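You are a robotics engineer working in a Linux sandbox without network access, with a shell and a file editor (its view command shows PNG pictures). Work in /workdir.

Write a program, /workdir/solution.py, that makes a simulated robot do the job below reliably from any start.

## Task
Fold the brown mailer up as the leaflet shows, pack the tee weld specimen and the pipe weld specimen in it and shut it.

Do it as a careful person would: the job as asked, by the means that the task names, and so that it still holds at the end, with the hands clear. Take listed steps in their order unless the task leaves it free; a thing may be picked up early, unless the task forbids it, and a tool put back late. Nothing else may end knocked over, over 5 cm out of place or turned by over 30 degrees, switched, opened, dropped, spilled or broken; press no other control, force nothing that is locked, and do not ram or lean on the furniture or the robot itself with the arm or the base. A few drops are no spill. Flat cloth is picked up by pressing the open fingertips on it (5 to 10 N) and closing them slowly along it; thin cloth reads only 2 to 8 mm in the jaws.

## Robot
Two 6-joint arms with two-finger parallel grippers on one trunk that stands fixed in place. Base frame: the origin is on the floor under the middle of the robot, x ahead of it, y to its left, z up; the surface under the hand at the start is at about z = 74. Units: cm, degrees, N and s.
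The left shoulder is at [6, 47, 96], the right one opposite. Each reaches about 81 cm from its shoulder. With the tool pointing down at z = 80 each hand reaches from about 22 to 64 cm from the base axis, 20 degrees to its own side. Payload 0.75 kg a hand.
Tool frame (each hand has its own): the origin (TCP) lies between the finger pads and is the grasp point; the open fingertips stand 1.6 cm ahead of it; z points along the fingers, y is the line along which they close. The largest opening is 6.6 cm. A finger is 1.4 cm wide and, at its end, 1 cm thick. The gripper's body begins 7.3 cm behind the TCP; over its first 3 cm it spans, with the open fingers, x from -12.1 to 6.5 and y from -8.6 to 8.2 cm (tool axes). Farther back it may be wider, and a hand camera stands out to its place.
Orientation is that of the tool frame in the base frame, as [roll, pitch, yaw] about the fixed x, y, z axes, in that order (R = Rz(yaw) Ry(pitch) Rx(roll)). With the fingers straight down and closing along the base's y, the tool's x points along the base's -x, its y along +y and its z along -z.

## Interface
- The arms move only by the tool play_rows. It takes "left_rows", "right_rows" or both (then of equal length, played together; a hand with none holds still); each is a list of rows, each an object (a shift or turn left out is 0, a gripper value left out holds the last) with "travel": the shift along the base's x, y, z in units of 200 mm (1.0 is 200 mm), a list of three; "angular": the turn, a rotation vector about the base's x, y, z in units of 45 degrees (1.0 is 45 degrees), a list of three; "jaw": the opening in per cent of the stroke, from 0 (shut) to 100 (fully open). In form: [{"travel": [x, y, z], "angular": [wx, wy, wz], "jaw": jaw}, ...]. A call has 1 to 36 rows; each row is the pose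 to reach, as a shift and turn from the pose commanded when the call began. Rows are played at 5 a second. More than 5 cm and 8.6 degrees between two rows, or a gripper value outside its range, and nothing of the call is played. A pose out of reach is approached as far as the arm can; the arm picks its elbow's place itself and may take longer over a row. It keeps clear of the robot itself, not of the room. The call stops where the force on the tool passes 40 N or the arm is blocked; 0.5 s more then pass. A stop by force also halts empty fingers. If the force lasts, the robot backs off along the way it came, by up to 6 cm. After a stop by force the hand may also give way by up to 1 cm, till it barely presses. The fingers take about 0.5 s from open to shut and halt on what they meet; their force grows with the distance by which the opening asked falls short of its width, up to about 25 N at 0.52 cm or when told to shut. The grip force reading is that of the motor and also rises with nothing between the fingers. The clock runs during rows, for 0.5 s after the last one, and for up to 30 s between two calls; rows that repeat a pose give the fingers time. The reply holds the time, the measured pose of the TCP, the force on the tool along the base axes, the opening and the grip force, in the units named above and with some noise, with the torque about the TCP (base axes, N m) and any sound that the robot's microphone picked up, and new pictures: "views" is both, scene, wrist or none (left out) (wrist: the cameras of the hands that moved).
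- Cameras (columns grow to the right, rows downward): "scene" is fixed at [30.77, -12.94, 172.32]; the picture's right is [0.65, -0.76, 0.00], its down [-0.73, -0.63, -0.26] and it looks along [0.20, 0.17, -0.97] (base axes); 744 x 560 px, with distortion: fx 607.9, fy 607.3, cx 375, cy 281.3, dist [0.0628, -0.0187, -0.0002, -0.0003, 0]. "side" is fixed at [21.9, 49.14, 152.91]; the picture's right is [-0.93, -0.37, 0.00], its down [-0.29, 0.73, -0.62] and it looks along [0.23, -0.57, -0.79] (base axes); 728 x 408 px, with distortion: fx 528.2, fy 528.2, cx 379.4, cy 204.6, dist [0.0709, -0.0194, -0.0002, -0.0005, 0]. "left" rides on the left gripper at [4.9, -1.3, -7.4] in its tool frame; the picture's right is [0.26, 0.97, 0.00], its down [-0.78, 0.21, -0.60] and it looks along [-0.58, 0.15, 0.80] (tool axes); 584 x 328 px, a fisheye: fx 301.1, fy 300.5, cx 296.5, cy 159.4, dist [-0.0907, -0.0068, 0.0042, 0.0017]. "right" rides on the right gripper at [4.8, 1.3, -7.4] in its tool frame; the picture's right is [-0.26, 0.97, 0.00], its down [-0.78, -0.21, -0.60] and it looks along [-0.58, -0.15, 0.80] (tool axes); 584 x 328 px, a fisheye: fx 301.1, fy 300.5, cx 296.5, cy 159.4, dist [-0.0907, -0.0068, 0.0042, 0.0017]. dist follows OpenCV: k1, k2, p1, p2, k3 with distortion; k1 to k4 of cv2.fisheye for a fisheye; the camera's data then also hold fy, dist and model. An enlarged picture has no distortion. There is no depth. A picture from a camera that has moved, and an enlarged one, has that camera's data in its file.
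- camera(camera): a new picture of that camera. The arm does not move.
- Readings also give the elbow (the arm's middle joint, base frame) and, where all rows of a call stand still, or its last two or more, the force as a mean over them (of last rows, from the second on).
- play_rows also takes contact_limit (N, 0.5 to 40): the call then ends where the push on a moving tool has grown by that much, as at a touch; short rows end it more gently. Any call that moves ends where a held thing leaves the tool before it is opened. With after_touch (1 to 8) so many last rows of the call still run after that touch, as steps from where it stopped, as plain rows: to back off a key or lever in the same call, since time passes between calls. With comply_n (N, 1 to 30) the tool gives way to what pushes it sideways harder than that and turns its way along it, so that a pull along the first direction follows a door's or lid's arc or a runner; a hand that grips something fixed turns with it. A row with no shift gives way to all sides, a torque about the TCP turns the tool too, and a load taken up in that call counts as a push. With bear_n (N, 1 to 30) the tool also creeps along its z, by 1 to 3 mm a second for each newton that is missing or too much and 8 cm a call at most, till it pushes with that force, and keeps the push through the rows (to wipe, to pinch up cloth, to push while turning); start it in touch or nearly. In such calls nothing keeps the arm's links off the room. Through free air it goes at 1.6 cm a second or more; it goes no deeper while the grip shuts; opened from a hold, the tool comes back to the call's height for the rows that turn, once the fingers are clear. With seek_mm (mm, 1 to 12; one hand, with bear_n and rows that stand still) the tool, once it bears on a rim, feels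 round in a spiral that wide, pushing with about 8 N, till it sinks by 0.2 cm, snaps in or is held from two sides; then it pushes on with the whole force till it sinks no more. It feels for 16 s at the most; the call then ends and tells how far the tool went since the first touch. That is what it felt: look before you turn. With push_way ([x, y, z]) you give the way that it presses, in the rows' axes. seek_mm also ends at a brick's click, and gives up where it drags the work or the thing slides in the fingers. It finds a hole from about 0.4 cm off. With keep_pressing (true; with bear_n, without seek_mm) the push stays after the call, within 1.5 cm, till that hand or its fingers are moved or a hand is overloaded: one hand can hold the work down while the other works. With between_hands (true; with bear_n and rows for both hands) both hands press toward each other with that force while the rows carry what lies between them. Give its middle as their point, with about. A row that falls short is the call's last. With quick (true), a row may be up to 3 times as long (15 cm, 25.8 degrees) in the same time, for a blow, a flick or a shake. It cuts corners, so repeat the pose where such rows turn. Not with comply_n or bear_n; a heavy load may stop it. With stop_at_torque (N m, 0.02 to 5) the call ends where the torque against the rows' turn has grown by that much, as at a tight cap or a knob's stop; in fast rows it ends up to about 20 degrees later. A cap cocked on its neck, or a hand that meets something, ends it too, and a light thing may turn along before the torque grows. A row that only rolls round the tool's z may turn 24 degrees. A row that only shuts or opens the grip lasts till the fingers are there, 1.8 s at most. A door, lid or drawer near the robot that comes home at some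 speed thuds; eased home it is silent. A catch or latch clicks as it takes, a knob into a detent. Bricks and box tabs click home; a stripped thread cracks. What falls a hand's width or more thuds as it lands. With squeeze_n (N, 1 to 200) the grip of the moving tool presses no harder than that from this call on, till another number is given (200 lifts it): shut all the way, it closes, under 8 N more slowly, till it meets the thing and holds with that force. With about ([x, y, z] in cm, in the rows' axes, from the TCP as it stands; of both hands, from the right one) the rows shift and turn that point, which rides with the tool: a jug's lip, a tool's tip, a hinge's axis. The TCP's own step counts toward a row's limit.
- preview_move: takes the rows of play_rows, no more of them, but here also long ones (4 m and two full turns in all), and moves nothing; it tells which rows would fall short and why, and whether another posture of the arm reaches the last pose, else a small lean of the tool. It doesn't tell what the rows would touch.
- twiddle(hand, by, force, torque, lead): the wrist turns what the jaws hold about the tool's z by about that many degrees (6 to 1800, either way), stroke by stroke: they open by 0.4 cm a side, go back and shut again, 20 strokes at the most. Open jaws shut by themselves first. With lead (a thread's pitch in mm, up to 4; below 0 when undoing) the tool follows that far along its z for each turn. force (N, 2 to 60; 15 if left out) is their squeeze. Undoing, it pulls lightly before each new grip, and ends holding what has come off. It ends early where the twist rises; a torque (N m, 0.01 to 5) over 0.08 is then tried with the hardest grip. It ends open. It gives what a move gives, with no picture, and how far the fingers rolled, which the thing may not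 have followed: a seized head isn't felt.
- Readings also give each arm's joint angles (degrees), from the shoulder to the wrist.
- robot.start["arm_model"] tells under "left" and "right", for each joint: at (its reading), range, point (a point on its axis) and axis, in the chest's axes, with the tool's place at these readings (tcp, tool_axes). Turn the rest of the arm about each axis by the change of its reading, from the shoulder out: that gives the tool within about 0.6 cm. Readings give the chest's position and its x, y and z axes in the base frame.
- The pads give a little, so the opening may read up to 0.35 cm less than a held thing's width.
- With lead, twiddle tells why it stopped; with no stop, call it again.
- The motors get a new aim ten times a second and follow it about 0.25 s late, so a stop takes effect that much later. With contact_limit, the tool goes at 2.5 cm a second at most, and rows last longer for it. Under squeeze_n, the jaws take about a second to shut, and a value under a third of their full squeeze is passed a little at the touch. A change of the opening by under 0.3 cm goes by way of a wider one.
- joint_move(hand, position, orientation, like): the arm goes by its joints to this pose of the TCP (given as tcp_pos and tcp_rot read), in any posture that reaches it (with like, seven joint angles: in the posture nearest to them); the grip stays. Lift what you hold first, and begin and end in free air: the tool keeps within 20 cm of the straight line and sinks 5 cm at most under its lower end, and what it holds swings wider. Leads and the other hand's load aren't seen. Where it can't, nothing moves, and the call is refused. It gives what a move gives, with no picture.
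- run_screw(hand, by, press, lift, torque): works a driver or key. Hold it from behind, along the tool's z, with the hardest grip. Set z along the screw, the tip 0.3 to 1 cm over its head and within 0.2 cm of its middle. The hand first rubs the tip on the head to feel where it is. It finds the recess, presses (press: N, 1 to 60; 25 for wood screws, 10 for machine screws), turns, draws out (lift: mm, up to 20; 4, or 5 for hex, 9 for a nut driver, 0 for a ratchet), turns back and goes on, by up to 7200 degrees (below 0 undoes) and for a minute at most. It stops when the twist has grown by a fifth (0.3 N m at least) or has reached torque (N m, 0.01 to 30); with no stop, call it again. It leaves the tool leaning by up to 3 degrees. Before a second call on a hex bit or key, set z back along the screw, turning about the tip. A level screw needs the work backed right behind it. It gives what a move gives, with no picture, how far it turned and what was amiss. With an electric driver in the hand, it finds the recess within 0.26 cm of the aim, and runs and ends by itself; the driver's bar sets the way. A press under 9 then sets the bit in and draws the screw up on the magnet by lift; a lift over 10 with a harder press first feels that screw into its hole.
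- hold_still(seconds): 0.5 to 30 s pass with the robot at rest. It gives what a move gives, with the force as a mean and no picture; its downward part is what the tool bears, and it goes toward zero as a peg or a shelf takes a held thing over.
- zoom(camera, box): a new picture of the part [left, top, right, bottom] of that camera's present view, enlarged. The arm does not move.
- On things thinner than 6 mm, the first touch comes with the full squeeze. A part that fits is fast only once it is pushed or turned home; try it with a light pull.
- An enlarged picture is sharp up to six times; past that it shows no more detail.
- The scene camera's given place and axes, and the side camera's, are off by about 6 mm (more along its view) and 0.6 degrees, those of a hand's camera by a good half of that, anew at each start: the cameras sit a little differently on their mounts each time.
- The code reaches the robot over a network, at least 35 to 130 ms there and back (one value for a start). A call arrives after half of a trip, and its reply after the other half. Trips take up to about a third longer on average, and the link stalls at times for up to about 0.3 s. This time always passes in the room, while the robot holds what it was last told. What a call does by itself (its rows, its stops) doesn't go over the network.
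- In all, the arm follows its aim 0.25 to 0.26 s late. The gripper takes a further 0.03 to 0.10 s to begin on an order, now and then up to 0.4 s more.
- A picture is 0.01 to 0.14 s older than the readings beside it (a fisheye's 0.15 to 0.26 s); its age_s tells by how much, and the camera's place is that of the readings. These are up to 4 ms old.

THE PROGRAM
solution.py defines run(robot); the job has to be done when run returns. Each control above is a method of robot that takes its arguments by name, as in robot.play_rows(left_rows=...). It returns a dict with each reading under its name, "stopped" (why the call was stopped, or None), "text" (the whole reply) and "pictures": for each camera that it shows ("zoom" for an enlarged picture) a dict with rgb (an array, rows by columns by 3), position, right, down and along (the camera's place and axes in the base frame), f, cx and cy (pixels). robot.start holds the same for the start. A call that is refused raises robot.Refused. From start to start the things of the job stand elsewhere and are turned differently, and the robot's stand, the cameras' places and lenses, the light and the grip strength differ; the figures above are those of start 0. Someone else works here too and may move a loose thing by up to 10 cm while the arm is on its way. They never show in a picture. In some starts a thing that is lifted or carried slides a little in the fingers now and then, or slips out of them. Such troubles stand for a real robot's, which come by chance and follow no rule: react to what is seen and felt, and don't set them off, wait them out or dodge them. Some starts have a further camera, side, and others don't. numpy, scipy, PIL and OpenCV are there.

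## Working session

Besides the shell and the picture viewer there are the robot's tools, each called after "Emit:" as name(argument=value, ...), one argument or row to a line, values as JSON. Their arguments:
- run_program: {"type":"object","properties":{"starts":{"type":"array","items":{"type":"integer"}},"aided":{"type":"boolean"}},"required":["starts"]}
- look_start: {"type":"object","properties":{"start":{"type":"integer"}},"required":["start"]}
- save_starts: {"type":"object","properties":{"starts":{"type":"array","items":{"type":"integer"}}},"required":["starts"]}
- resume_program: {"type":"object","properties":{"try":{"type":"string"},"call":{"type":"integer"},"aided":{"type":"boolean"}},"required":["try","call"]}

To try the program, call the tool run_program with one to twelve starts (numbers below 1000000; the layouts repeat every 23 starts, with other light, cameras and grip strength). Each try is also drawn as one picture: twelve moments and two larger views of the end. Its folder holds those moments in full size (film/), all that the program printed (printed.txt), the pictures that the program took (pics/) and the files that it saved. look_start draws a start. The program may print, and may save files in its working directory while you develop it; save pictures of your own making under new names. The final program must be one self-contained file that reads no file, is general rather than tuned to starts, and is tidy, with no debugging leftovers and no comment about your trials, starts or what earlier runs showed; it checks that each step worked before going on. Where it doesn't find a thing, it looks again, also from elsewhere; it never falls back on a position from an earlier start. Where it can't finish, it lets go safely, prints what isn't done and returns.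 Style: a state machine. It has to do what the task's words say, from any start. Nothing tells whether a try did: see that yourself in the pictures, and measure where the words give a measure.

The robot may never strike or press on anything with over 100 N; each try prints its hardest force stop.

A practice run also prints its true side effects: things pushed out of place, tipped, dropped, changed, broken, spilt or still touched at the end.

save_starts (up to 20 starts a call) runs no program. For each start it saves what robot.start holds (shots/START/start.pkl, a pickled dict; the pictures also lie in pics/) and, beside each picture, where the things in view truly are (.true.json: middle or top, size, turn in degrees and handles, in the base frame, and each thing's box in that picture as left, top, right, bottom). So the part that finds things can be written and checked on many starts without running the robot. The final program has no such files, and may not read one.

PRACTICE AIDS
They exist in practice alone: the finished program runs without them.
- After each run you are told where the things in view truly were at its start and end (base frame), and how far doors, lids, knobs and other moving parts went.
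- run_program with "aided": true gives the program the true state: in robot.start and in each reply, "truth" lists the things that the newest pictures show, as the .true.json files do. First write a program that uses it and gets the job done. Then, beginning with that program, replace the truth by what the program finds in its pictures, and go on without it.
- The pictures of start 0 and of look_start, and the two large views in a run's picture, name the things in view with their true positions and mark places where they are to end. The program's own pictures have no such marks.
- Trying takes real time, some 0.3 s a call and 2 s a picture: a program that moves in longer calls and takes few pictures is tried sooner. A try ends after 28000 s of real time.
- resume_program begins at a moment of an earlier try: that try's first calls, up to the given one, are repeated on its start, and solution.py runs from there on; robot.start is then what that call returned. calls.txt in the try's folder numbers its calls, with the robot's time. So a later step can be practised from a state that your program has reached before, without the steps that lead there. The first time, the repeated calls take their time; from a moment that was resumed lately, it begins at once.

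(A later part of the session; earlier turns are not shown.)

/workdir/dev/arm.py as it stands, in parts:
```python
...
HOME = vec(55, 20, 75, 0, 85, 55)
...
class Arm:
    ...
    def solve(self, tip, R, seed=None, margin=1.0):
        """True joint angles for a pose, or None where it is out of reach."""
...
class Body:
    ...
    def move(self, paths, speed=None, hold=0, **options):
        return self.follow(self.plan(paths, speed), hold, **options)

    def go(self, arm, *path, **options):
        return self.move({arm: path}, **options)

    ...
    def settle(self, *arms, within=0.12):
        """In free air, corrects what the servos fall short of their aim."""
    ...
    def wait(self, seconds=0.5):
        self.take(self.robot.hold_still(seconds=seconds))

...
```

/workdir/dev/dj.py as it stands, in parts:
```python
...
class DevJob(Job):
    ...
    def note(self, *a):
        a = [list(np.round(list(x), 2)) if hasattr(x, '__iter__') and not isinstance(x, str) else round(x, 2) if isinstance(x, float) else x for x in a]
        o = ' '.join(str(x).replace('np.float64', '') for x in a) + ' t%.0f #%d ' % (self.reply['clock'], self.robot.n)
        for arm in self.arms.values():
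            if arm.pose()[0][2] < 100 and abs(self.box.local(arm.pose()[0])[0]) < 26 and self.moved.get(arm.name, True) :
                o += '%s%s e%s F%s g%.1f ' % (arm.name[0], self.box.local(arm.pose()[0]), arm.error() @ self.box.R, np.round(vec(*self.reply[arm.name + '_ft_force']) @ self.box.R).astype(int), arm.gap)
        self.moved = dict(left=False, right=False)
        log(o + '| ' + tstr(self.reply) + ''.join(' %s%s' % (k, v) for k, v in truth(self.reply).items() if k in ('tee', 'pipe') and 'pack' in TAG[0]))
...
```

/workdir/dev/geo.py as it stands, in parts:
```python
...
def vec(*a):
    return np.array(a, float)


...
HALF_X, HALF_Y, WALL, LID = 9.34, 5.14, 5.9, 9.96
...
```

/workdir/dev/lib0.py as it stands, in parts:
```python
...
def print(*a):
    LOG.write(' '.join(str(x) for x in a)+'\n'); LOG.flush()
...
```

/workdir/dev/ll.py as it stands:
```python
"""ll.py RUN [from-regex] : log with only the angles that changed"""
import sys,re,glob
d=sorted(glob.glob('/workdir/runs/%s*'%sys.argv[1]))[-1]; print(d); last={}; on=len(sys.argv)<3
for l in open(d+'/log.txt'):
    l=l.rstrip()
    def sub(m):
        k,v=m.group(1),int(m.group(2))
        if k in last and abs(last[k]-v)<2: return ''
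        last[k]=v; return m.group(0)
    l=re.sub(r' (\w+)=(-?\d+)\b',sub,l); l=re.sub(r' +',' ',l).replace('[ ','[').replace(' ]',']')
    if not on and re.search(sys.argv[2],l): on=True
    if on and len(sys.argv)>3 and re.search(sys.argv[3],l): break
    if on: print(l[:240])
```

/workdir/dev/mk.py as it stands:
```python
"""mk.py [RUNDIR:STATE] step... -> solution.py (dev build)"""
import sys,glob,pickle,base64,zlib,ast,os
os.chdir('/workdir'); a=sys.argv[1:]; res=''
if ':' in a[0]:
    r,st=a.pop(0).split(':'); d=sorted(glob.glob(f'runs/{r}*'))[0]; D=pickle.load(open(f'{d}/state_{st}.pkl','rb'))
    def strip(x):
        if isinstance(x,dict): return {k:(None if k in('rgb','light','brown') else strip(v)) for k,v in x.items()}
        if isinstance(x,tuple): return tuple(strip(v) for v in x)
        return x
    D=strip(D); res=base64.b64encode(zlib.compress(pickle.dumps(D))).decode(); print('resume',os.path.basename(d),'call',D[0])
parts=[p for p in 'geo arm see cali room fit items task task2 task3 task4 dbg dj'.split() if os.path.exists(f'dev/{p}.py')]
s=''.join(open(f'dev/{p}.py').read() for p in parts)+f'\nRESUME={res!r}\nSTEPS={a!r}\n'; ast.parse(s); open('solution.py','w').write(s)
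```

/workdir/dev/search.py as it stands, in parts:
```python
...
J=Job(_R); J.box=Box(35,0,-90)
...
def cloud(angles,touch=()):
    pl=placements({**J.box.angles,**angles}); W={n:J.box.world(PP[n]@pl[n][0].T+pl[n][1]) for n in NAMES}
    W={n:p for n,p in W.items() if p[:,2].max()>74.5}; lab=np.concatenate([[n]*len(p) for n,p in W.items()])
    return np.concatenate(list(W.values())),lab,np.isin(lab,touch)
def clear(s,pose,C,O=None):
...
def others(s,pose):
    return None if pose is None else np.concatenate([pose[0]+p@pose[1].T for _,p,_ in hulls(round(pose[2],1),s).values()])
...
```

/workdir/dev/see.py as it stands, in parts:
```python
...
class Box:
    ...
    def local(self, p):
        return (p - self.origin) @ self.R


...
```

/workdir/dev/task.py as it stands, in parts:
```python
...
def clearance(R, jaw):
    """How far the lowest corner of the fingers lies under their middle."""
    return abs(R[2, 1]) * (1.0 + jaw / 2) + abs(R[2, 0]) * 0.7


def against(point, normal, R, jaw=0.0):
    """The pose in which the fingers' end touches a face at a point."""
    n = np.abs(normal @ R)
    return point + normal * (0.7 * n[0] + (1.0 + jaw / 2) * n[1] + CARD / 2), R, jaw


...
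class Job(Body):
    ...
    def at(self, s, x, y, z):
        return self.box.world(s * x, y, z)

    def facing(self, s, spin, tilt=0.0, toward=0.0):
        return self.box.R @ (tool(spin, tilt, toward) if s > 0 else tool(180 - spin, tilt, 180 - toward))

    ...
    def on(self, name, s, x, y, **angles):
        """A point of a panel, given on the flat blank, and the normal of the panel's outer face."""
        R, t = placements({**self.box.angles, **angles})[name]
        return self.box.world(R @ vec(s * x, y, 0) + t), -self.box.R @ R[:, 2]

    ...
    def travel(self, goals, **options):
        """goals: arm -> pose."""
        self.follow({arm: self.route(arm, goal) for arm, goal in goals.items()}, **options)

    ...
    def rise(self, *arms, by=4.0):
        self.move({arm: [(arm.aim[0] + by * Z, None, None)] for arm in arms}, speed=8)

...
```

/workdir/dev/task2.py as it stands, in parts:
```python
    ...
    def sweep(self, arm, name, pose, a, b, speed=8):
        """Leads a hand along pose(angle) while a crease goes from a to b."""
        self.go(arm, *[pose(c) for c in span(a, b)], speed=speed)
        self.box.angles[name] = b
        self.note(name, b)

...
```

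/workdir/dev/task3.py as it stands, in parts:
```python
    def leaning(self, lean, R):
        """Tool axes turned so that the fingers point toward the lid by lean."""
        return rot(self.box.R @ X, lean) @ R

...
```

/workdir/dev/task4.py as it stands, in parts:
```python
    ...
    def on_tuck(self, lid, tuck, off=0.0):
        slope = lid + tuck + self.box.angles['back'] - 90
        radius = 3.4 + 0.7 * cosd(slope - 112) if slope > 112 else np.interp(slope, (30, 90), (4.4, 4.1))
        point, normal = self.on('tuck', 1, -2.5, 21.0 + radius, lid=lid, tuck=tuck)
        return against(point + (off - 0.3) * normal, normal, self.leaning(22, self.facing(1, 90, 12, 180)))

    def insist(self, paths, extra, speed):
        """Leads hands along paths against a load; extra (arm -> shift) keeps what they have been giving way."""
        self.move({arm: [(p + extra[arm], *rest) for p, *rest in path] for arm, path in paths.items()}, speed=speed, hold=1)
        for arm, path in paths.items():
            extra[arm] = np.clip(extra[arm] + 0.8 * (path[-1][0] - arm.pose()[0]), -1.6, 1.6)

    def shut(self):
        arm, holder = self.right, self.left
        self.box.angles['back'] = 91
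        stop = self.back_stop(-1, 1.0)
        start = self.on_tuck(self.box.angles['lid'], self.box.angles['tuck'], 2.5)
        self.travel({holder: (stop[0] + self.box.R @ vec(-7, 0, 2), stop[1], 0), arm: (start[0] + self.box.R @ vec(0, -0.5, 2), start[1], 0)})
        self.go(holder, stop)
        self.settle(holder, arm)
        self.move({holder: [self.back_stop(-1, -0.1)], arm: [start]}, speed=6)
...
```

Emit:
resume_program(
  try="045_start14",
  call=408,
  aided=true,
)

```text
start 14: the program ran to its end; ended at 891 s after 31 calls; force stops 0; side effects: none; picture: runs/047_start14/film.png
truly, at the start (base frame, cm): brown mailer middle [36.5, -0.2, 74.1], turned -88.0 degrees; tee weld specimen middle [54.1, -17.2, 74.8], turned -37.0 degrees; brown mailer inside top [36.9, -0.1, 74.3], turned -88.0 degrees; pipe weld specimen middle [53.1, 17.1, 74.8], turned 166.0 degrees; brown mailer left outer wall middle [36.0, 12.1, 74.1], turned to -0.0 degrees (shut 90.0, open 0.0); brown mailer left wall top middle [35.9, 15.4, 74.1], turned to -0.0 degrees (shut 90.0, open 0.0); brown mailer left back ear middle [44.0, 11.4, 74.1], turned to 0.0 degrees (shut 90.0, open 0.0); brown mailer left inner wall middle [35.8, 18.6, 74.1], turned to -0.0 degrees (shut 90.0, open 0.0); brown mailer left front ear middle [28.1, 10.8, 74.1], turned to -0.0 degrees (shut 90.0, open 0.0); brown mailer left lid wing middle [52.2, 10.8, 74.1], turned to 0.0 degrees (shut 90.0, open 0.0); brown mailer back wall middle [44.6, 0.2, 74.1], turned to -0.0 degrees (shut 90.0, open 0.0); brown mailer front wall middle [28.5, -0.5, 74.1], turned to -0.0 degrees (shut 90.0, open 0.0); brown mailer right front ear middle [29.0, -11.7, 74.1], turned to -0.0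 degrees (shut 90.0, open 0.0); brown mailer right wall top middle [37.1, -15.7, 74.1], turned to -0.0 degrees (shut 90.0, open 0.0); brown mailer right inner wall middle [37.3, -18.9, 74.1], turned to -0.0 degrees (shut 90.0, open 0.0); brown mailer lid middle [52.6, 0.5, 74.1], turned to -0.0 degrees (shut 90.0, open 0.0)
truly, at the end (base frame, cm): brown mailer middle [41.0, 0.2, 74.1], turned -77.0 degrees; tee weld specimen middle [42.1, -2.9, 75.1], turned 103.0 degrees; brown mailer inside top [41.4, 0.3, 74.3], turned -77.0 degrees; pipe weld specimen middle [40.1, 3.5, 75.1], turned -53.0 degrees; brown mailer left lid wing middle [38.9, 7.9, 81.2], turned to 94.8 degrees (shut 90.0, open 0.0); brown mailer left wall top middle [39.0, 9.0, 80.1], turned to 89.2 degrees (shut 90.0, open 0.0); brown mailer right lid wing middle [42.5, -7.8, 81.1], turned to 92.2 degrees (shut 90.0, open 0.0); brown mailer right wall top middle [43.0, -8.6, 80.1], turned to 82.7 degrees (shut 90.0, open 0.0); brown mailer tuck flap middle [35.5, -1.1, 86.6], turned to 15.8 degrees (shut 90.0, open 0.0); brown mailer left outer wall middle [39.0, 9.3, 77.1], turned to 89.5 degrees (shut 90.0, open 0.0); brown mailer left inner wall middle [39.1, 8.6, 77.2], turned to 90.0 degrees (shut 90.0, open 0.0); brown mailer right outer wall middle [43.1, -9.0, 77.1], turned to 89.6 degrees (shut 90.0, open 0.0); brown mailer right inner wall middle [42.9, -8.3, 77.3], turned to 96.6 degrees (shut 90.0, open 0.0); brown mailer lid middle [41.9, 0.4, 82.9], turned to 53.9 degrees (shut 90.0, open 0.0); brown mailer front wall middle [36.1, -0.9, 77.1], turned to 91.3 degrees (shut 90.0, open 0.0); brown mailer back wall middle [46.0, 1.3, 77.1], turned to 91.3 degrees (shut 90.0, open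 0.0)
truly, parts that move: brown mailer left outer wall turns from 90 (shut) to 0 (open) degrees: -0 at the start, -0 to 89.5 on the way, 89.5 at the end; brown mailer left wall top turns from 90 (shut) to 0 (open) degrees: -0 at the start, -0 to 89.3 on the way, 89.2 at the end; brown mailer left back ear turns from 90 (shut) to 0 (open) degrees: 0 at the start, 0 to 0 on the way, 0 at the end; brown mailer left inner wall turns from 90 (shut) to 0 (open) degrees: -0 at the start, -0 to 90 on the way, 90 at the end; brown mailer left front ear turns from 90 (shut) to 0 (open) degrees: -0 at the start, -0 to 89.5 on the way, 89.5 at the end; brown mailer left lid wing turns from 90 (shut) to 0 (open) degrees: 0 at the start, 0 to 94.9 on the way, 94.8 at the end; brown mailer back wall turns from 90 (shut) to 0 (open) degrees: -0 at the start, -0 to 91.3 on the way, 91.3 at the end; brown mailer front wall turns from 90 (shut) to 0 (open) degrees: -0 at the start, -0 to 91.3 on the way, 91.3 at the end
```

```bash
cd /workdir; python3 dev/ll.py "" | grep -v '^== done' | cut -c1-230
```

```text
/workdir/runs/047_start14
backed t846 #415 l[-7.43 6.29 4.17] e[-0.13 0.18 -0.1] F[7 16 -9] g0.0 r[-2.51 0.66 20.05] e[-0.01 -0.05 -0.05] F[-2 1 5] g0.0 | (38.6, 0.5, 74.1, -91.0, 0) front=89 back=91 lid=28 wingR=92 topR=83 innerR=97 fearL=89 wingL=95 oute
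tuck [(50.0), (3.0)] t848 #416 l[-7.43 6.28 4.22] e[-0.13 0.17 -0.05] F[6 14 -8] g0.0 r[-2.21 -5.62 15.38] e[0.29 0.22 0.1] F[-16 8 -1] g0.0 | (38.6, 0.5, 74.1, -91.0, 0) lid=49 tuck=2
tuck [(87.0), (6.0)] t852 #417 l[-7.36 6.13 4.27] e[-0.17 0.16 -0.04] F[6 14 -8] g0.0 r[-2.48 -9.11 6.49] e[0.25 0.09 0.2] F[-2 2 5] g0.0 | (38.5, 0.5, 74.1, -91.0, 0) lid=87
tuck [(87.0), (22.0)] t853 #418 l[-7.31 6.1 4.3] e[-0.16 0.15 -0.01] F[3 9 -5] g0.0 r[-2.62 -9.26 5.25] e[0.12 -0.35 0.36] F[1 -1 8] g0.0 | (38.6, 0.6, 74.5, -92.0, 4) tuck=14
tuck [(87.0), (40.0)] t854 #419 l[-7.31 6.18 4.34] e[-0.17 0.22 0.06] F[3 9 -6] g0.0 r[-2.8 -8.9 4.19] e[-0.15 -0.88 0.43] F[14 -6 9] g0.0 | (38.7, 0.6, 74.8, -92.0, 7) tuck=29
tuck [(85.0), (58.0)] t856 #420 l[-7.39 6.31 4.35] e[-0.26 0.42 0.13] F[5 12 -7] g0.0 r[-2.88 -8.23 3.64] e[-0.47 -1.42 0.3] F[10 -7 8] g0.0 | (38.9, 0.7, 74.8, -93.0, 7) front=91 tuck=44
tuck [(78.0), (72.0)] t857 #421 l[-7.84 6.83 4.34] e[-0.78 1.1 0.19] F[2 13 -8] g0.0 r[-2.31 -7.36 4.18] e[-0.21 -1.6 -0.21] F[3 -5 -6] g0.0 | (40.1, 0.7, 74.7, -88.0, 7) tuck=33
tuck [(68.0), (88.0)] t859 #422 l[-7.44 6.04 3.91] e[-0.81 0.89 -0.18] F[4 17 -10] g0.0 r[-2.16 -5.48 6.15] e[0.1 -0.78 -0.18] F[2 -1 -6] g0.0 | (39.9, 0.0, 74.2, -81.0, 0) tuck=23
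tuck [(58.0), (106.0)] t860 #423 l[-7.12 5.92 4.27] e[-0.61 0.72 -0.11] F[2 7 -9] g0.0 r[-2.5 -4.76 7.77] e[0.03 -0.69 -0.03] F[-2 0 -5] g0.0 | (39.8, -0.1, 74.1, -81.0, 0) lid=79
tuck [(55.0), (120.0)] t862 #424 l[-7.07 5.88 4.49] e[-0.42 0.53 0.11] F[-5 -8 5] g0.0 r[-2.61 -4.22 7.95] e[-0.08 -0.91 -0.06] F[13 -8 2] g0.0 | (39.8, -0.1, 74.1, -80.0, 0) tuck=21
tuck [(55.0), (120.0)] t863 #425 l[-7.07 5.91 4.22] e[-0.23 0.38 0.02] F[-3 -12 5] g0.0 r[-2.44 -4.05 7.84] e[0. -0.88 -0.19] F[6 -4 3] g0.0 | (39.8, -0.1, 74.1, -80.0, 0)
tuck [(61.0), (118.0)] t864 #426 l[-7.1 5.91 4.2] e[-0.07 0.23 -0.04] F[-5 -12 6] g0.0 r[-2.43 -4.04 7.21] e[0.06 -0.59 -0.02] F[-1 -1 5] g0.0 | (39.9, -0.1, 74.1, -80.0, 0) lid=83
tuck [(69.0), (111.0)] t865 #427 l[-7.15 5.95 4.15] e[0.04 0.11 -0.15] F[-4 -9 3] g0.0 r[-2.44 -4.06 6.43] e[0.1 0.13 0.58] F[-1 0 8] g0.0 | (39.9, -0.1, 74.1, -80.0, 0) lid=87
tuck let go t867 #428 l[-7.34 6.46 4.16] e[-0.04 0.05 -0.12] F[-4 -14 5] g0.0 r[-2.31 -7.75 6.24] e[0.23 -0.06 0.1] F[-14 6 -4] g0.0 | (39.9, -0.1, 74.1, -80.0, 0) lid=83
over t869 #429 r[-1.04 -1.45 11.57] e[0.46 0.01 -0.22] F[15 -10 -1] g0.0 | (41.2, 0.1, 74.1, -78.0, 0) lid=57 outerR=90
lid 80 t871 #430 r[-1.04 -3. 7.49] e[0.46 0.29 -0.04] F[-4 4 5] g0.0 | (41.2, 0.1, 74.1, -78.0, 0) lid=81
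lid 94 t873 #431 r[-1.28 -3.21 6.26] e[0.22 0.19 0.83] F[4 -1 14] g0.0 | (41.2, 0.2, 74.1, -78.0, 0) lid=88 tuck=16
held shut t883 #432 | (41.2, 0.3, 74.1, -78.0, 0)
shut t887 #434 l[-17.48 7.44 10.28] e[-0.18 0.24 -0.01] F[4 13 -7] g0.0 r[-1.19 -3.43 13.2] e[0.31 -0.03 -0.23] F[0 1 -7] g0.0 | (41.0, 0.2, 74.1, -77.0, 0) lid=54
LOOK #439 (41.0, 0.2, 74.1, -77.0, 0) fearR=89 bearR=90 bearL=90
```

```bash
cd /workdir
cat > w/s1.py <<'E'
exec(open('/workdir/dev/search.py').read())
J.box.angles.update(back=90,front=90,outerL=90,outerR=90,topL=85,topR=85,innerL=95,innerR=95,wingL=93,wingR=93,fearL=90,fearR=90,bearL=90,bearR=90,lid=55,tuck=110)
arm=J.left
for bx,by in ((37.5,0),(40,-1.5)):
  J.box.x,J.box.y=bx,by
  for spin in (90,):
   for lean,side in ((-15,10),(-15,20),(-15,28),(-8,15),(-8,25),(0,15)):
     R=J.leaning(lean,J.facing(-1,spin,side,180)); p=J.at(-1,3.8,6.1,0.7+clearance(R,6.6))
     q=arm.solve(p,R,HOME,-90)
     o=J.on_tuck(55,115)
     print(bx,spin,lean,side,np.round(J.box.local(p),1),None if q is None else np.round(q),clear(-1,(p,R,6.6),cloud({},('back',)),others(-1,o)))
E
python3 w/s1.py
```

```text
37.5 90 -15 10 [-3.8  6.1  1.6] [42. 63. 42. 18. 79. 40.] (np.float64(0.44254631798508604), 'roo/outerL')
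37.5 90 -15 20 [-3.8  6.1  2.3] [40. 56. 57. 27. 67. 32.] (np.float64(0.23065985563865593), 'roo/outerL')
37.5 90 -15 28 [-3.8  6.1  2.8] [38. 53. 66. 36. 60. 23.] (np.float64(0.07604946136046205), 'roo/outerL')
37.5 90 -8 15 [-3.8  6.1  1.9] [43. 54. 60. 18. 63. 36.] (np.float64(-0.1454994049546847), 'roo/outerL')
37.5 90 -8 25 [-3.8  6.1  2.6] [40. 50. 70. 30. 53. 25.] (np.float64(-0.25694534167930283), 'roo/outerL')
37.5 90 0 15 [-3.8  6.1  1.8] [45. 50. 69. 13. 52. 38.] (np.float64(-0.7184623474386729), 'roo/outerL')
40 90 -15 10 [-3.8  6.1  1.6] None (np.float64(0.44254631798508604), 'roo/outerL')
40 90 -15 20 [-3.8  6.1  2.3] [39. 65. 40. 26. 75. 35.] (np.float64(0.23065985563865593), 'roo/outerL')
40 90 -15 28 [-3.8  6.1  2.8] [38. 59. 52. 34. 66. 28.] (np.float64(0.07604946136046205), 'roo/outerL')
40 90 -8 15 [-3.8  6.1  1.9] [42. 62. 44. 17. 70. 38.] (np.float64(-0.1454994049546847), 'roo/outerL')
40 90 -8 25 [-3.8  6.1  2.6] [40. 56. 58. 28. 59. 28.] (np.float64(-0.25694534167930283), 'roo/outerL')
40 90 0 15 [-3.8  6.1  1.8] [44. 56. 56. 13. 58. 38.] (np.float64(-0.7184623474386729), 'roo/outerL')
```

```bash
cd /workdir; python3 - <<'E'
p='dev/task4.py'; s=open(p).read()
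a=s.index("    def shut(")
s=s[:a]+'''    def brace(self, s, off=0.0, up=0.0):
        """Open fingers low behind the back wall."""
        R = self.leaning(-17, self.facing(s, 90, 22, 180))
        return self.at(s, 3.5, HALF_Y + 0.7 + off, 0.6 + clearance(R, 4) + up), R, 4.0

    def shut(self):
        arm, holder = self.right, self.left
        self.box.angles['back'] = 91
        now = vec(self.box.angles['lid'], self.box.angles['tuck'])
        start = self.on_tuck(*now, 2.5)
        self.travel({arm: (start[0] + self.box.R @ vec(0, -0.5, 2), start[1], 0)})
        self.go(arm, start, speed=6)

        def way(a, b):
            return [self.on_tuck(*c) for c in np.linspace(a, b, 2 + int(np.abs(b - a).max() / 7))[1:]]
        down = vec(85, now[1] + 3)
        self.go(arm, *way(now, down), speed=8)
        self.box.angles.update(lid=down[0], tuck=down[1])
        self.note('lid down')
        self.travel({holder: self.brace(-1, 2.0, 7)})
        self.go(holder, self.brace(-1, 1.0, 0.5), speed=10)
        self.settle(holder)
        self.go(holder, self.brace(-1), speed=4)
        self.note('backed')
        stages = [down] + [vec(*c) for c in ((87, 14), (87, 26), (87, 42), (86, 58), (83, 70), (77, 80), (68, 90), (58, 106), (55, 120),
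                                             (55, 120), (61, 118), (69, 111)) if c[1] > down[1]]
        extra = {arm: self.box.R @ vec(0, 0.9, -0.4), holder: np.zeros(3)}
        for a, b in zip(stages, stages[1:]):
            self.insist({arm: way(a, b), holder: [self.brace(-1)]}, extra, speed=6)
            self.box.angles.update(lid=b[0], tuck=b[1])
            self.note('tuck', b)
        self.move({arm: [(arm.aim[0] + self.box.R @ vec(0, -4.0, 0.3),)], holder: [self.brace(-1, 0.3)]}, speed=4)
        self.box.angles.update(lid=68, tuck=95)
        self.note('tuck let go')

        def on_lid(lid, off=0.0):
            point, normal = self.on('lid', 1, -1.5, 19.5, lid=lid)
            return against(point + (off - 0.3) * normal, normal, self.facing(1, 90, 12, 180))
        self.go(holder, self.brace(-1, 1.0, 0.5), self.brace(-1, 3.0, 7), (self.at(-1, 18, 8, 12),))
        self.go(arm, (arm.aim[0] + 7 * Z,), on_lid(56, 1.5), speed=12)
        self.note('over')
        self.sweep(arm, 'lid', on_lid, 60, 80, 4)
        self.sweep(arm, 'lid', on_lid, 80, 92, 3)
        self.wait(10)
        self.note('held shut')
        self.rise(arm, by=8)
        self.note('shut')
'''
s=s.replace("self.on('tuck', 1, -2.5,","self.on('tuck', 1, -3.0,")
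open(p,'w').write(s)
E
python3 dev/mk.py 045:look shut look; python3 dev/mock.py 14; cat w/mock/log.txt | tail -1 | cut -c1-200
```

```text
resume 045_start14 call 408
calls 439 pictures 3 time 56

shut: r.tip/tuck -0.5#416(1.0); l.tip/back -0.1#424(0.2); l.root/outerL 0.1#426(0.5); l.root/back 0.3#426(0.5); l.root/bearL 0.3#426(0.5); l.root/topL 0.4#426(0.5); l.root/innerL 0.5#426(0.5); r.tip/front -0.4#427(0.7); l.root/lid 0.4#427(1.0); l.q2lim/ 2.2#429(0.4); r.tip/lid -0.0#432(0.8); 
== done look call 439 t 55.70000000000001
```

Emit:
resume_program(
  try="045_start14",
  call=408,
  aided=true,
)

```text
start 14: the program ran to its end; ended at 897 s after 34 calls; force stops 0; side effects: none; picture: runs/048_start14/film.png
truly, at the start (base frame, cm): brown mailer middle [36.5, -0.2, 74.1], turned -88.0 degrees; tee weld specimen middle [54.1, -17.2, 74.8], turned -37.0 degrees; brown mailer inside top [36.9, -0.1, 74.3], turned -88.0 degrees; pipe weld specimen middle [53.1, 17.1, 74.8], turned 166.0 degrees; brown mailer left outer wall middle [36.0, 12.1, 74.1], turned to -0.0 degrees (shut 90.0, open 0.0); brown mailer left wall top middle [35.9, 15.4, 74.1], turned to -0.0 degrees (shut 90.0, open 0.0); brown mailer left back ear middle [44.0, 11.4, 74.1], turned to 0.0 degrees (shut 90.0, open 0.0); brown mailer left inner wall middle [35.8, 18.6, 74.1], turned to -0.0 degrees (shut 90.0, open 0.0); brown mailer left front ear middle [28.1, 10.8, 74.1], turned to -0.0 degrees (shut 90.0, open 0.0); brown mailer left lid wing middle [52.2, 10.8, 74.1], turned to 0.0 degrees (shut 90.0, open 0.0); brown mailer back wall middle [44.6, 0.2, 74.1], turned to -0.0 degrees (shut 90.0, open 0.0); brown mailer front wall middle [28.5, -0.5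, 74.1], turned to -0.0 degrees (shut 90.0, open 0.0); brown mailer right front ear middle [29.0, -11.7, 74.1], turned to -0.0 degrees (shut 90.0, open 0.0); brown mailer right wall top middle [37.1, -15.7, 74.1], turned to -0.0 degrees (shut 90.0, open 0.0); brown mailer right inner wall middle [37.3, -18.9, 74.1], turned to -0.0 degrees (shut 90.0, open 0.0); brown mailer lid middle [52.6, 0.5, 74.1], turned to -0.0 degrees (shut 90.0, open 0.0)
truly, at the end (base frame, cm): brown mailer middle [32.4, 1.1, 74.1], turned -80.0 degrees; tee weld specimen middle [33.6, -2.1, 75.1], turned 101.0 degrees; brown mailer inside top [32.8, 1.2, 74.3], turned -80.0 degrees; pipe weld specimen middle [31.8, 4.8, 75.1], turned -57.0 degrees; brown mailer left lid wing middle [30.7, 9.0, 81.2], turned to 94.7 degrees (shut 90.0, open 0.0); brown mailer left wall top middle [30.8, 10.0, 80.1], turned to 89.2 degrees (shut 90.0, open 0.0); brown mailer right lid wing middle [33.6, -6.9, 81.2], turned to 92.2 degrees (shut 90.0, open 0.0); brown mailer right wall top middle [34.0, -7.7, 80.1], turned to 82.6 degrees (shut 90.0, open 0.0); brown mailer left outer wall middle [30.8, 10.3, 77.1], turned to 89.5 degrees (shut 90.0, open 0.0); brown mailer left inner wall middle [30.9, 9.6, 77.2], turned to 90.1 degrees (shut 90.0, open 0.0); brown mailer right outer wall middle [34.1, -8.1, 77.1], turned to 89.6 degrees (shut 90.0, open 0.0); brown mailer right inner wall middle [34.0, -7.4, 77.3], turned to 96.6 degrees (shut 90.0, open 0.0); brown mailer tuck flap middle [26.9, 0.1, 86.4], turned to 20.8 degrees (shut 90.0, open 0.0); brown mailer lid middle [33.4, 1.3, 82.9], turned to 53.6 degrees (shut 90.0, open 0.0); brown mailer back wall middle [37.4, 2.0, 77.1], turned to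 91.3 degrees (shut 90.0, open 0.0); brown mailer front wall middle [27.4, 0.2, 77.1], turned to 91.3 degrees (shut 90.0, open 0.0)
truly, parts that move: brown mailer left outer wall turns from 90 (shut) to 0 (open) degrees: -0 at the start, -0 to 89.5 on the way, 89.5 at the end; brown mailer left wall top turns from 90 (shut) to 0 (open) degrees: -0 at the start, -0 to 89.3 on the way, 89.2 at the end; brown mailer left back ear turns from 90 (shut) to 0 (open) degrees: 0 at the start, 0 to 0 on the way, 0 at the end; brown mailer left inner wall turns from 90 (shut) to 0 (open) degrees: -0 at the start, -0 to 90.1 on the way, 90.1 at the end; brown mailer left front ear turns from 90 (shut) to 0 (open) degrees: -0 at the start, -0 to 89.5 on the way, 89.5 at the end; brown mailer left lid wing turns from 90 (shut) to 0 (open) degrees: 0 at the start, 0 to 94.9 on the way, 94.7 at the end; brown mailer back wall turns from 90 (shut) to 0 (open) degrees: -0 at the start, -0 to 91.3 on the way, 91.3 at the end; brown mailer front wall turns from 90 (shut) to 0 (open) degrees: -0 at the start, -0 to 91.4 on the way, 91.3 at the end
```

```bash
cd /workdir; python3 dev/ll.py "" | grep -v '^== done' | cut -c1-230
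```

```text
/workdir/runs/048_start14
lid down t844 #411 l[-21.93 -4.57 19.28] e[0.06 0.23 0.28] F[-1 -3 0] g6.6 r[-3.04 -8.8 7.43] e[-0.04 0.2 0.32] F[-1 1 5] g0.0 | (38.5, 0.6, 74.1, -92.0, 0) front=89 back=91 lid=84 tuck=3 wingR=92 topR=83 innerR=97 fearL=89 wingL=
backed t854 #418 l[-3.63 6.09 2.06] e[-0.13 0.25 0.18] F[13 21 -6] g4.0 | (38.4, 0.6, 74.1, -91.0, 0)
tuck [(87.0), (14.0)] t856 #419 l[-3.63 6.06 2.07] e[-0.13 0.22 0.19] F[13 20 -6] g4.0 r[-3.15 -8.48 5.75] e[-0.15 -0.42 0.44] F[6 -4 8] g0.0 | (38.4, 0.6, 74.2, -91.0, 0) lid=87 tuck=12
tuck [(87.0), (26.0)] t857 #420 l[-3.54 6.14 2.06] e[-0.14 0.48 0.34] F[12 20 -4] g4.0 r[-3.46 -8.46 5.27] e[-0.58 -0.28 0.9] F[6 -5 10] g0.0 | (38.5, 1.0, 74.3, -91.0, 2) tuck=19
tuck [(87.0), (42.0)] t858 #421 l[-3.61 6.09 2.02] e[-0.25 0.67 0.44] F[12 20 -5] g4.0 r[-3.48 -8.12 4.63] e[-0.96 -0.24 1.45] F[9 -4 12] g0.0 | (38.5, 1.0, 74.3, -91.0, 2) tuck=34
tuck [(86.0), (58.0)] t860 #422 l[-3.64 6.09 1.99] e[-0.37 0.87 0.52] F[13 21 -5] g4.0 r[-3.47 -7.7 4.1] e[-1.34 -0.43 1.88] F[11 -6 17] g0.0 | (38.5, 1.0, 74.3, -91.0, 1) front=91 tuck=49
tuck [(83.0), (70.0)] t861 #423 l[-3.71 6.07 1.78] e[-0.55 1.04 0.4] F[12 22 -7] g4.0 r[-3.43 -7.67 4.17] e[-1.67 -1.06 2.] F[-6 -4 2] g0.0 | (38.5, 1.0, 74.2, -91.0, 0)
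tuck [(77.0), (80.0)] t862 #424 l[-3.71 6.08 1.83] e[-0.72 1.24 0.38] F[12 22 -6] g4.0 r[-2.76 -7.46 4.24] e[-1.34 -1.76 1.14] F[3 -6 0] g0.0 | (38.9, 0.9, 74.1, -86.0, 0)
tuck [(68.0), (90.0)] t864 #425 l[-3.81 6.29 1.84] e[-0.99 1.64 0.34] F[11 23 -6] g4.0 r[-2.62 -6.99 4.82] e[-1. -2.46 -0.12] F[1 -6 -6] g0.0 | (39.3, 1.1, 74.4, -84.0, 2) tuck=46
tuck [(58.0), (106.0)] t866 #426 l[-2.74 5.01 1.84] e[-0.17 0.72 0.31] F[11 15 -5] g4.0 r[-2. -3.55 7.8] e[-0.1 -0.18 0.32] F[1 -1 -5] g0.0 | (38.0, 0.5, 74.1, -83.0, 0) lid=80 tuck=24
tuck [(55.0), (120.0)] t867 #427 l[-3.06 4.86 1.64] e[0.12 -0.09 0.08] F[-10 -14 3] g4.0 r[-2.61 -3.49 7.96] e[0.09 0.09 0.28] F[13 -6 2] g0.0 | (37.8, 0.6, 74.1, -84.0, 0) lid=78
tuck [(55.0), (120.0)] t868 #428 l[-3.47 5.73 1.75] e[0.06 -0. 0.] F[-11 -15 3] g4.0 r[-2.68 -3.52 7.97] e[0.33 0.5 0.29] F[14 -3 2] g0.0 | (37.8, 0.6, 74.1, -84.0, 0)
tuck [(61.0), (118.0)] t869 #429 l[-3.39 5.83 1.93] e[0.17 0.01 0.07] F[-9 -13 3] g4.0 r[-3.06 -4.04 7.22] e[0.21 0.7 0.44] F[-3 2 5] g0.0 | (37.5, 0.9, 74.1, -84.0, 0) lid=83
tuck [(69.0), (111.0)] t870 #430 l[-3.49 5.75 1.79] e[0.15 -0.08 -0.03] F[15 20 -7] g4.0 r[-3.13 -4.49 6.46] e[0.09 0.99 1.08] F[-2 2 10] g0.0 | (37.2, 1.0, 74.1, -83.0, 0) lid=87 tuck=21
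tuck let go t872 #431 l[-3.3 6.08 1.91] e[0.2 -0.06 0.03] F[-12 -17 4] g4.0 r[-3.24 -8.59 6.52] e[-0.01 0.88 0.84] F[-14 6 -2] g0.0 | (33.2, 1.3, 74.1, -81.0, 0)
over t877 #433 l[-18.16 7.86 11.81] e[-0.16 -0.14 -0.19] F[3 6 -5] g4.0 r[-1.22 -0.62 12.4] e[0.28 0.4 0.14] F[16 -12 -1] g0.0 | (32.6, 1.2, 74.1, -79.0, 0) lid=54 outerR=90
lid 80 t879 #434 r[-1.58 -3.07 7.94] e[-0.08 0.22 0.41] F[-2 3 6] g0.0 | (32.6, 1.2, 74.1, -79.0, 0) lid=56
lid 92 t880 #435 r[-1.64 -3.41 6.36] e[-0.14 0.01 0.65] F[-2 1 8] g0.0 | (32.7, 1.3, 74.1, -79.0, 0) lid=85
held shut t891 #436 | (32.7, 1.3, 74.1, -79.0, 0) lid=87
shut t893 #437 r[-1.51 -3.43 13.85] e[-0.01 -0.01 0.15] F[0 1 -6] g0.0 | (32.4, 1.1, 74.1, -80.0, 0) lid=54
LOOK #442 (32.4, 1.1, 74.1, -80.0, 0) fearR=89 bearR=90 bearL=90
```

```bash
cd /workdir
cat > w/s1.py <<'E'
exec(open('/workdir/dev/search.py').read())
J.box.angles.update(back=90,front=90,outerL=90,outerR=90,topL=85,topR=85,innerL=95,innerR=95,wingL=93,wingR=93,fearL=90,fearR=90,bearL=90,bearR=90,lid=0,tuck=0)
arm=J.right
for bx,by in ((38,0),):
  J.box.x,J.box.y=bx,by
  for spin in (0,180):
   for side,x in ((12,0),(25,2),(40,3),(55,4)):
     print(spin,side)
     for lid,tuck in ((0,0),(0,25),(0,50),(0,75),(0,95),(-15,115)):
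       p=J.on('tuck',1,x,23.0,lid=lid,tuck=tuck)[0]; R=J.leaning(lid+tuck,J.facing(1,spin,side,180))
       q=arm.solve(p,R,HOME,-90); w=p-22*R[:,2]
       c=clear(1,(p,R,0.3),cloud(dict(lid=lid,tuck=tuck),('tuck',)))
       print('    ',lid,tuck,None if q is None else np.round(q),'%.1f %s'%c,np.round(w))
E
python3 w/s1.py
```

```text
0 12
     0 0 [ 49.  49.  38.   8.  84. 139.] 1.1 roo/tuck [ 43.  -5. 114.]
     0 25 [ 57.  33.  70. -17.  54. 152.] 1.1 roo/tuck [ 33.  -5. 111.]
     0 50 [  65.   30.   88.  -62.   42. -170.] 1.1 roo/tuck [ 25.  -5. 105.]
     0 75 [  71.   37.   95. -101.   57. -135.] 1.1 roo/tuck [20. -5. 96.]
     0 95 [  72.   48.   94. -118.   76. -124.] 0.5 rai/front [20. -5. 88.]
     -15 115 [  68.   53.   90. -124.   78. -123.] 0.6 rai/front [23. -5. 86.]
0 25
     0 0 [ 44.  35.  65.  20.  63. 127.] 1.1 roo/tuck [ 43. -11. 112.]
     0 25 [ 52.  24.  88.  -4.  33. 139.] 1.1 roo/tuck [ 34. -11. 110.]
     0 50 [  60.   23.  103.  -82.   23. -152.] 1.1 roo/tuck [ 26. -11. 104.]
     0 75 [  66.   31.  110. -125.   49. -116.] 1.1 roo/tuck [ 22. -11.  96.]
     0 95 [  66.   42.  109. -137.   73. -112.] 0.4 rai/topR [ 21. -11.  88.]
     -15 115 [  63.   47.  104. -142.   76. -112.] -0.3 rai/innerR [ 24. -11.  86.]
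0 40
     0 0 [ 39.  29.  82.  41.  49. 107.] 1.1 roo/tuck [ 43. -17. 109.]
     0 25 [ 46.  21. 100.  41.  19.  92.] 1.1 roo/tuck [ 35. -17. 107.]
     0 50 [  53.   20.  113. -161.   14.  -77.] 1.1 roo/tuck [ 29. -17. 102.]
     0 75 [  57.   28.  119. -158.   47.  -93.] 1.1 roo/tuck [ 25. -17.  95.]
     0 95 [  58.   38.  118. -161.   71. -101.] 0.2 roo/wingR [ 24. -17.  88.]
     -15 115 [  54.   43.  113. -166.   74. -102.] -0.8 roo/wingR [ 27. -17.  86.]
0 55
     0 0 [34. 28. 93. 69. 46. 78.] 1.1 roo/tuck [ 43. -22. 105.]
     0 25 [ 39.  22. 107.  94.  29.  36.] 1.1 roo/tuck [ 37. -22. 103.]
     0 50 [ 44.  22. 117. 146.  30. -32.] 1.1 roo/tuck [ 32. -22.  99.]
     0 75 [ 47.  28. 122. 169.  52. -72.] 1.0 roo/wingR [ 29. -22.  94.]
     0 95 [ 48.  37. 121. 172.  71. -91.] -0.0 roo/wingR [ 29. -22.  89.]
     -15 115 [ 45.  41. 116. 169.  73. -94.] -0.8 roo/wingR [ 31. -22.  87.]
180 12
     0 0 [ 49.  49.  37.   8.  85. -41.] 1.1 roo/tuck [ 43.  -5. 114.]
     0 25 [ 57.  33.  70. -17.  54. -28.] 1.1 roo/tuck [ 33.  -5. 111.]
     0 50 [ 65.  30.  88. -62.  43.  10.] 1.1 roo/tuck [ 25.  -5. 105.]
     0 75 [  71.   37.   95. -101.   57.   45.] 1.1 roo/tuck [20. -5. 96.]
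     0 95 [  72.   48.   94. -118.   76.   56.] 0.5 rai/front [20. -5. 88.]
     -15 115 [  68.   53.   90. -123.   78.   57.] 0.6 rai/front [23. -5. 86.]
180 25
     0 0 [ 44.  35.  65.  20.  63. -53.] 1.1 roo/tuck [ 43. -11. 112.]
     0 25 [ 52.  24.  88.  -4.  33. -41.] 1.1 roo/tuck [ 34. -11. 110.]
     0 50 [ 60.  23. 103. -82.  23.  28.] 1.1 roo/tuck [ 26. -11. 104.]
     0 75 [  66.   31.  110. -125.   49.   64.] 1.1 roo/tuck [ 22. -11.  96.]
     0 95 [  66.   42.  109. -136.   73.   68.] 0.4 rai/topR [ 21. -11.  88.]
     -15 115 [  63.   47.  104. -142.   76.   68.] -0.3 rai/innerR [ 24. -11.  86.]
180 40
     0 0 [ 39.  29.  82.  41.  49. -73.] 1.1 roo/tuck [ 43. -17. 109.]
     0 25 [ 46.  21. 100.  40.  19. -87.] 1.1 roo/tuck [ 35. -17. 107.]
     0 50 [  53.   20.  113. -161.   14.  102.] 1.1 roo/tuck [ 29. -17. 102.]
     0 75 [  57.   28.  119. -158.   47.   87.] 1.1 roo/tuck [ 25. -17.  95.]
     0 95 [  58.   38.  118. -161.   71.   79.] 0.2 roo/wingR [ 24. -17.  88.]
     -15 115 [  55.   43.  113. -165.   74.   78.] -0.8 roo/wingR [ 27. -17.  86.]
180 55
     0 0 [  34.   28.   93.   69.   46. -101.] 1.1 roo/tuck [ 43. -22. 105.]
     0 25 [  39.   22.  107.   94.   29. -143.] 1.1 roo/tuck [ 37. -22. 103.]
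     0 50 [ 44.  22. 117. 146.  30. 148.] 1.1 roo/tuck [ 32. -22.  99.]
     0 75 [ 47.  28. 122. 169.  52. 108.] 1.0 roo/wingR [ 29. -22.  94.]
     0 95 [ 48.  37. 121. 172.  71.  89.] -0.0 roo/wingR [ 29. -22.  89.]
     -15 115 [ 45.  41. 116. 169.  73.  86.] -0.8 roo/wingR [ 31. -22.  87.]
```

```bash
cd /workdir; ls; ls dev; wc -l dev/*.py dev/parts/*.py 2>/dev/null
```

```text
dev
pics
runs
shots
solution.py
start0
w
arm.py
cal.py
cal2.py
cal3.py
cal4.py
cal5.py
cali.py
clear.py
dbg.py
dj.py
e1.py
e2.py
e3.py
e4.py
geo.py
grip.py
items.py
l.sh
lay.py
lib0.py
ll.py
mk.py
mk.sh
mock.py
mont.py
reach.py
room.py
search.py
see.py
t_cal.py
t_find.py
t_grip.py
t_lag.py
t_look.py
task.py
task2.py
task3.py
task4.py
   280 dev/arm.py
    56 dev/cal.py
    46 dev/cal2.py
    36 dev/cal3.py
    33 dev/cal4.py
    24 dev/cal5.py
    71 dev/cali.py
    39 dev/clear.py
    23 dev/dbg.py
    97 dev/dj.py
    20 dev/e1.py
    21 dev/e2.py
    20 dev/e3.py
    25 dev/e4.py
   211 dev/geo.py
    14 dev/grip.py
    21 dev/items.py
    15 dev/lay.py
   109 dev/lib0.py
    13 dev/ll.py
    12 dev/mk.py
    56 dev/mock.py
    17 dev/mont.py
    13 dev/reach.py
    38 dev/room.py
    58 dev/search.py
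   132 dev/see.py
    24 dev/t_cal.py
     9 dev/t_find.py
    15 dev/t_grip.py
    16 dev/t_lag.py
     5 dev/t_look.py
   198 dev/task.py
   136 dev/task2.py
   130 dev/task3.py
   159 dev/task4.py
  2192 total
```

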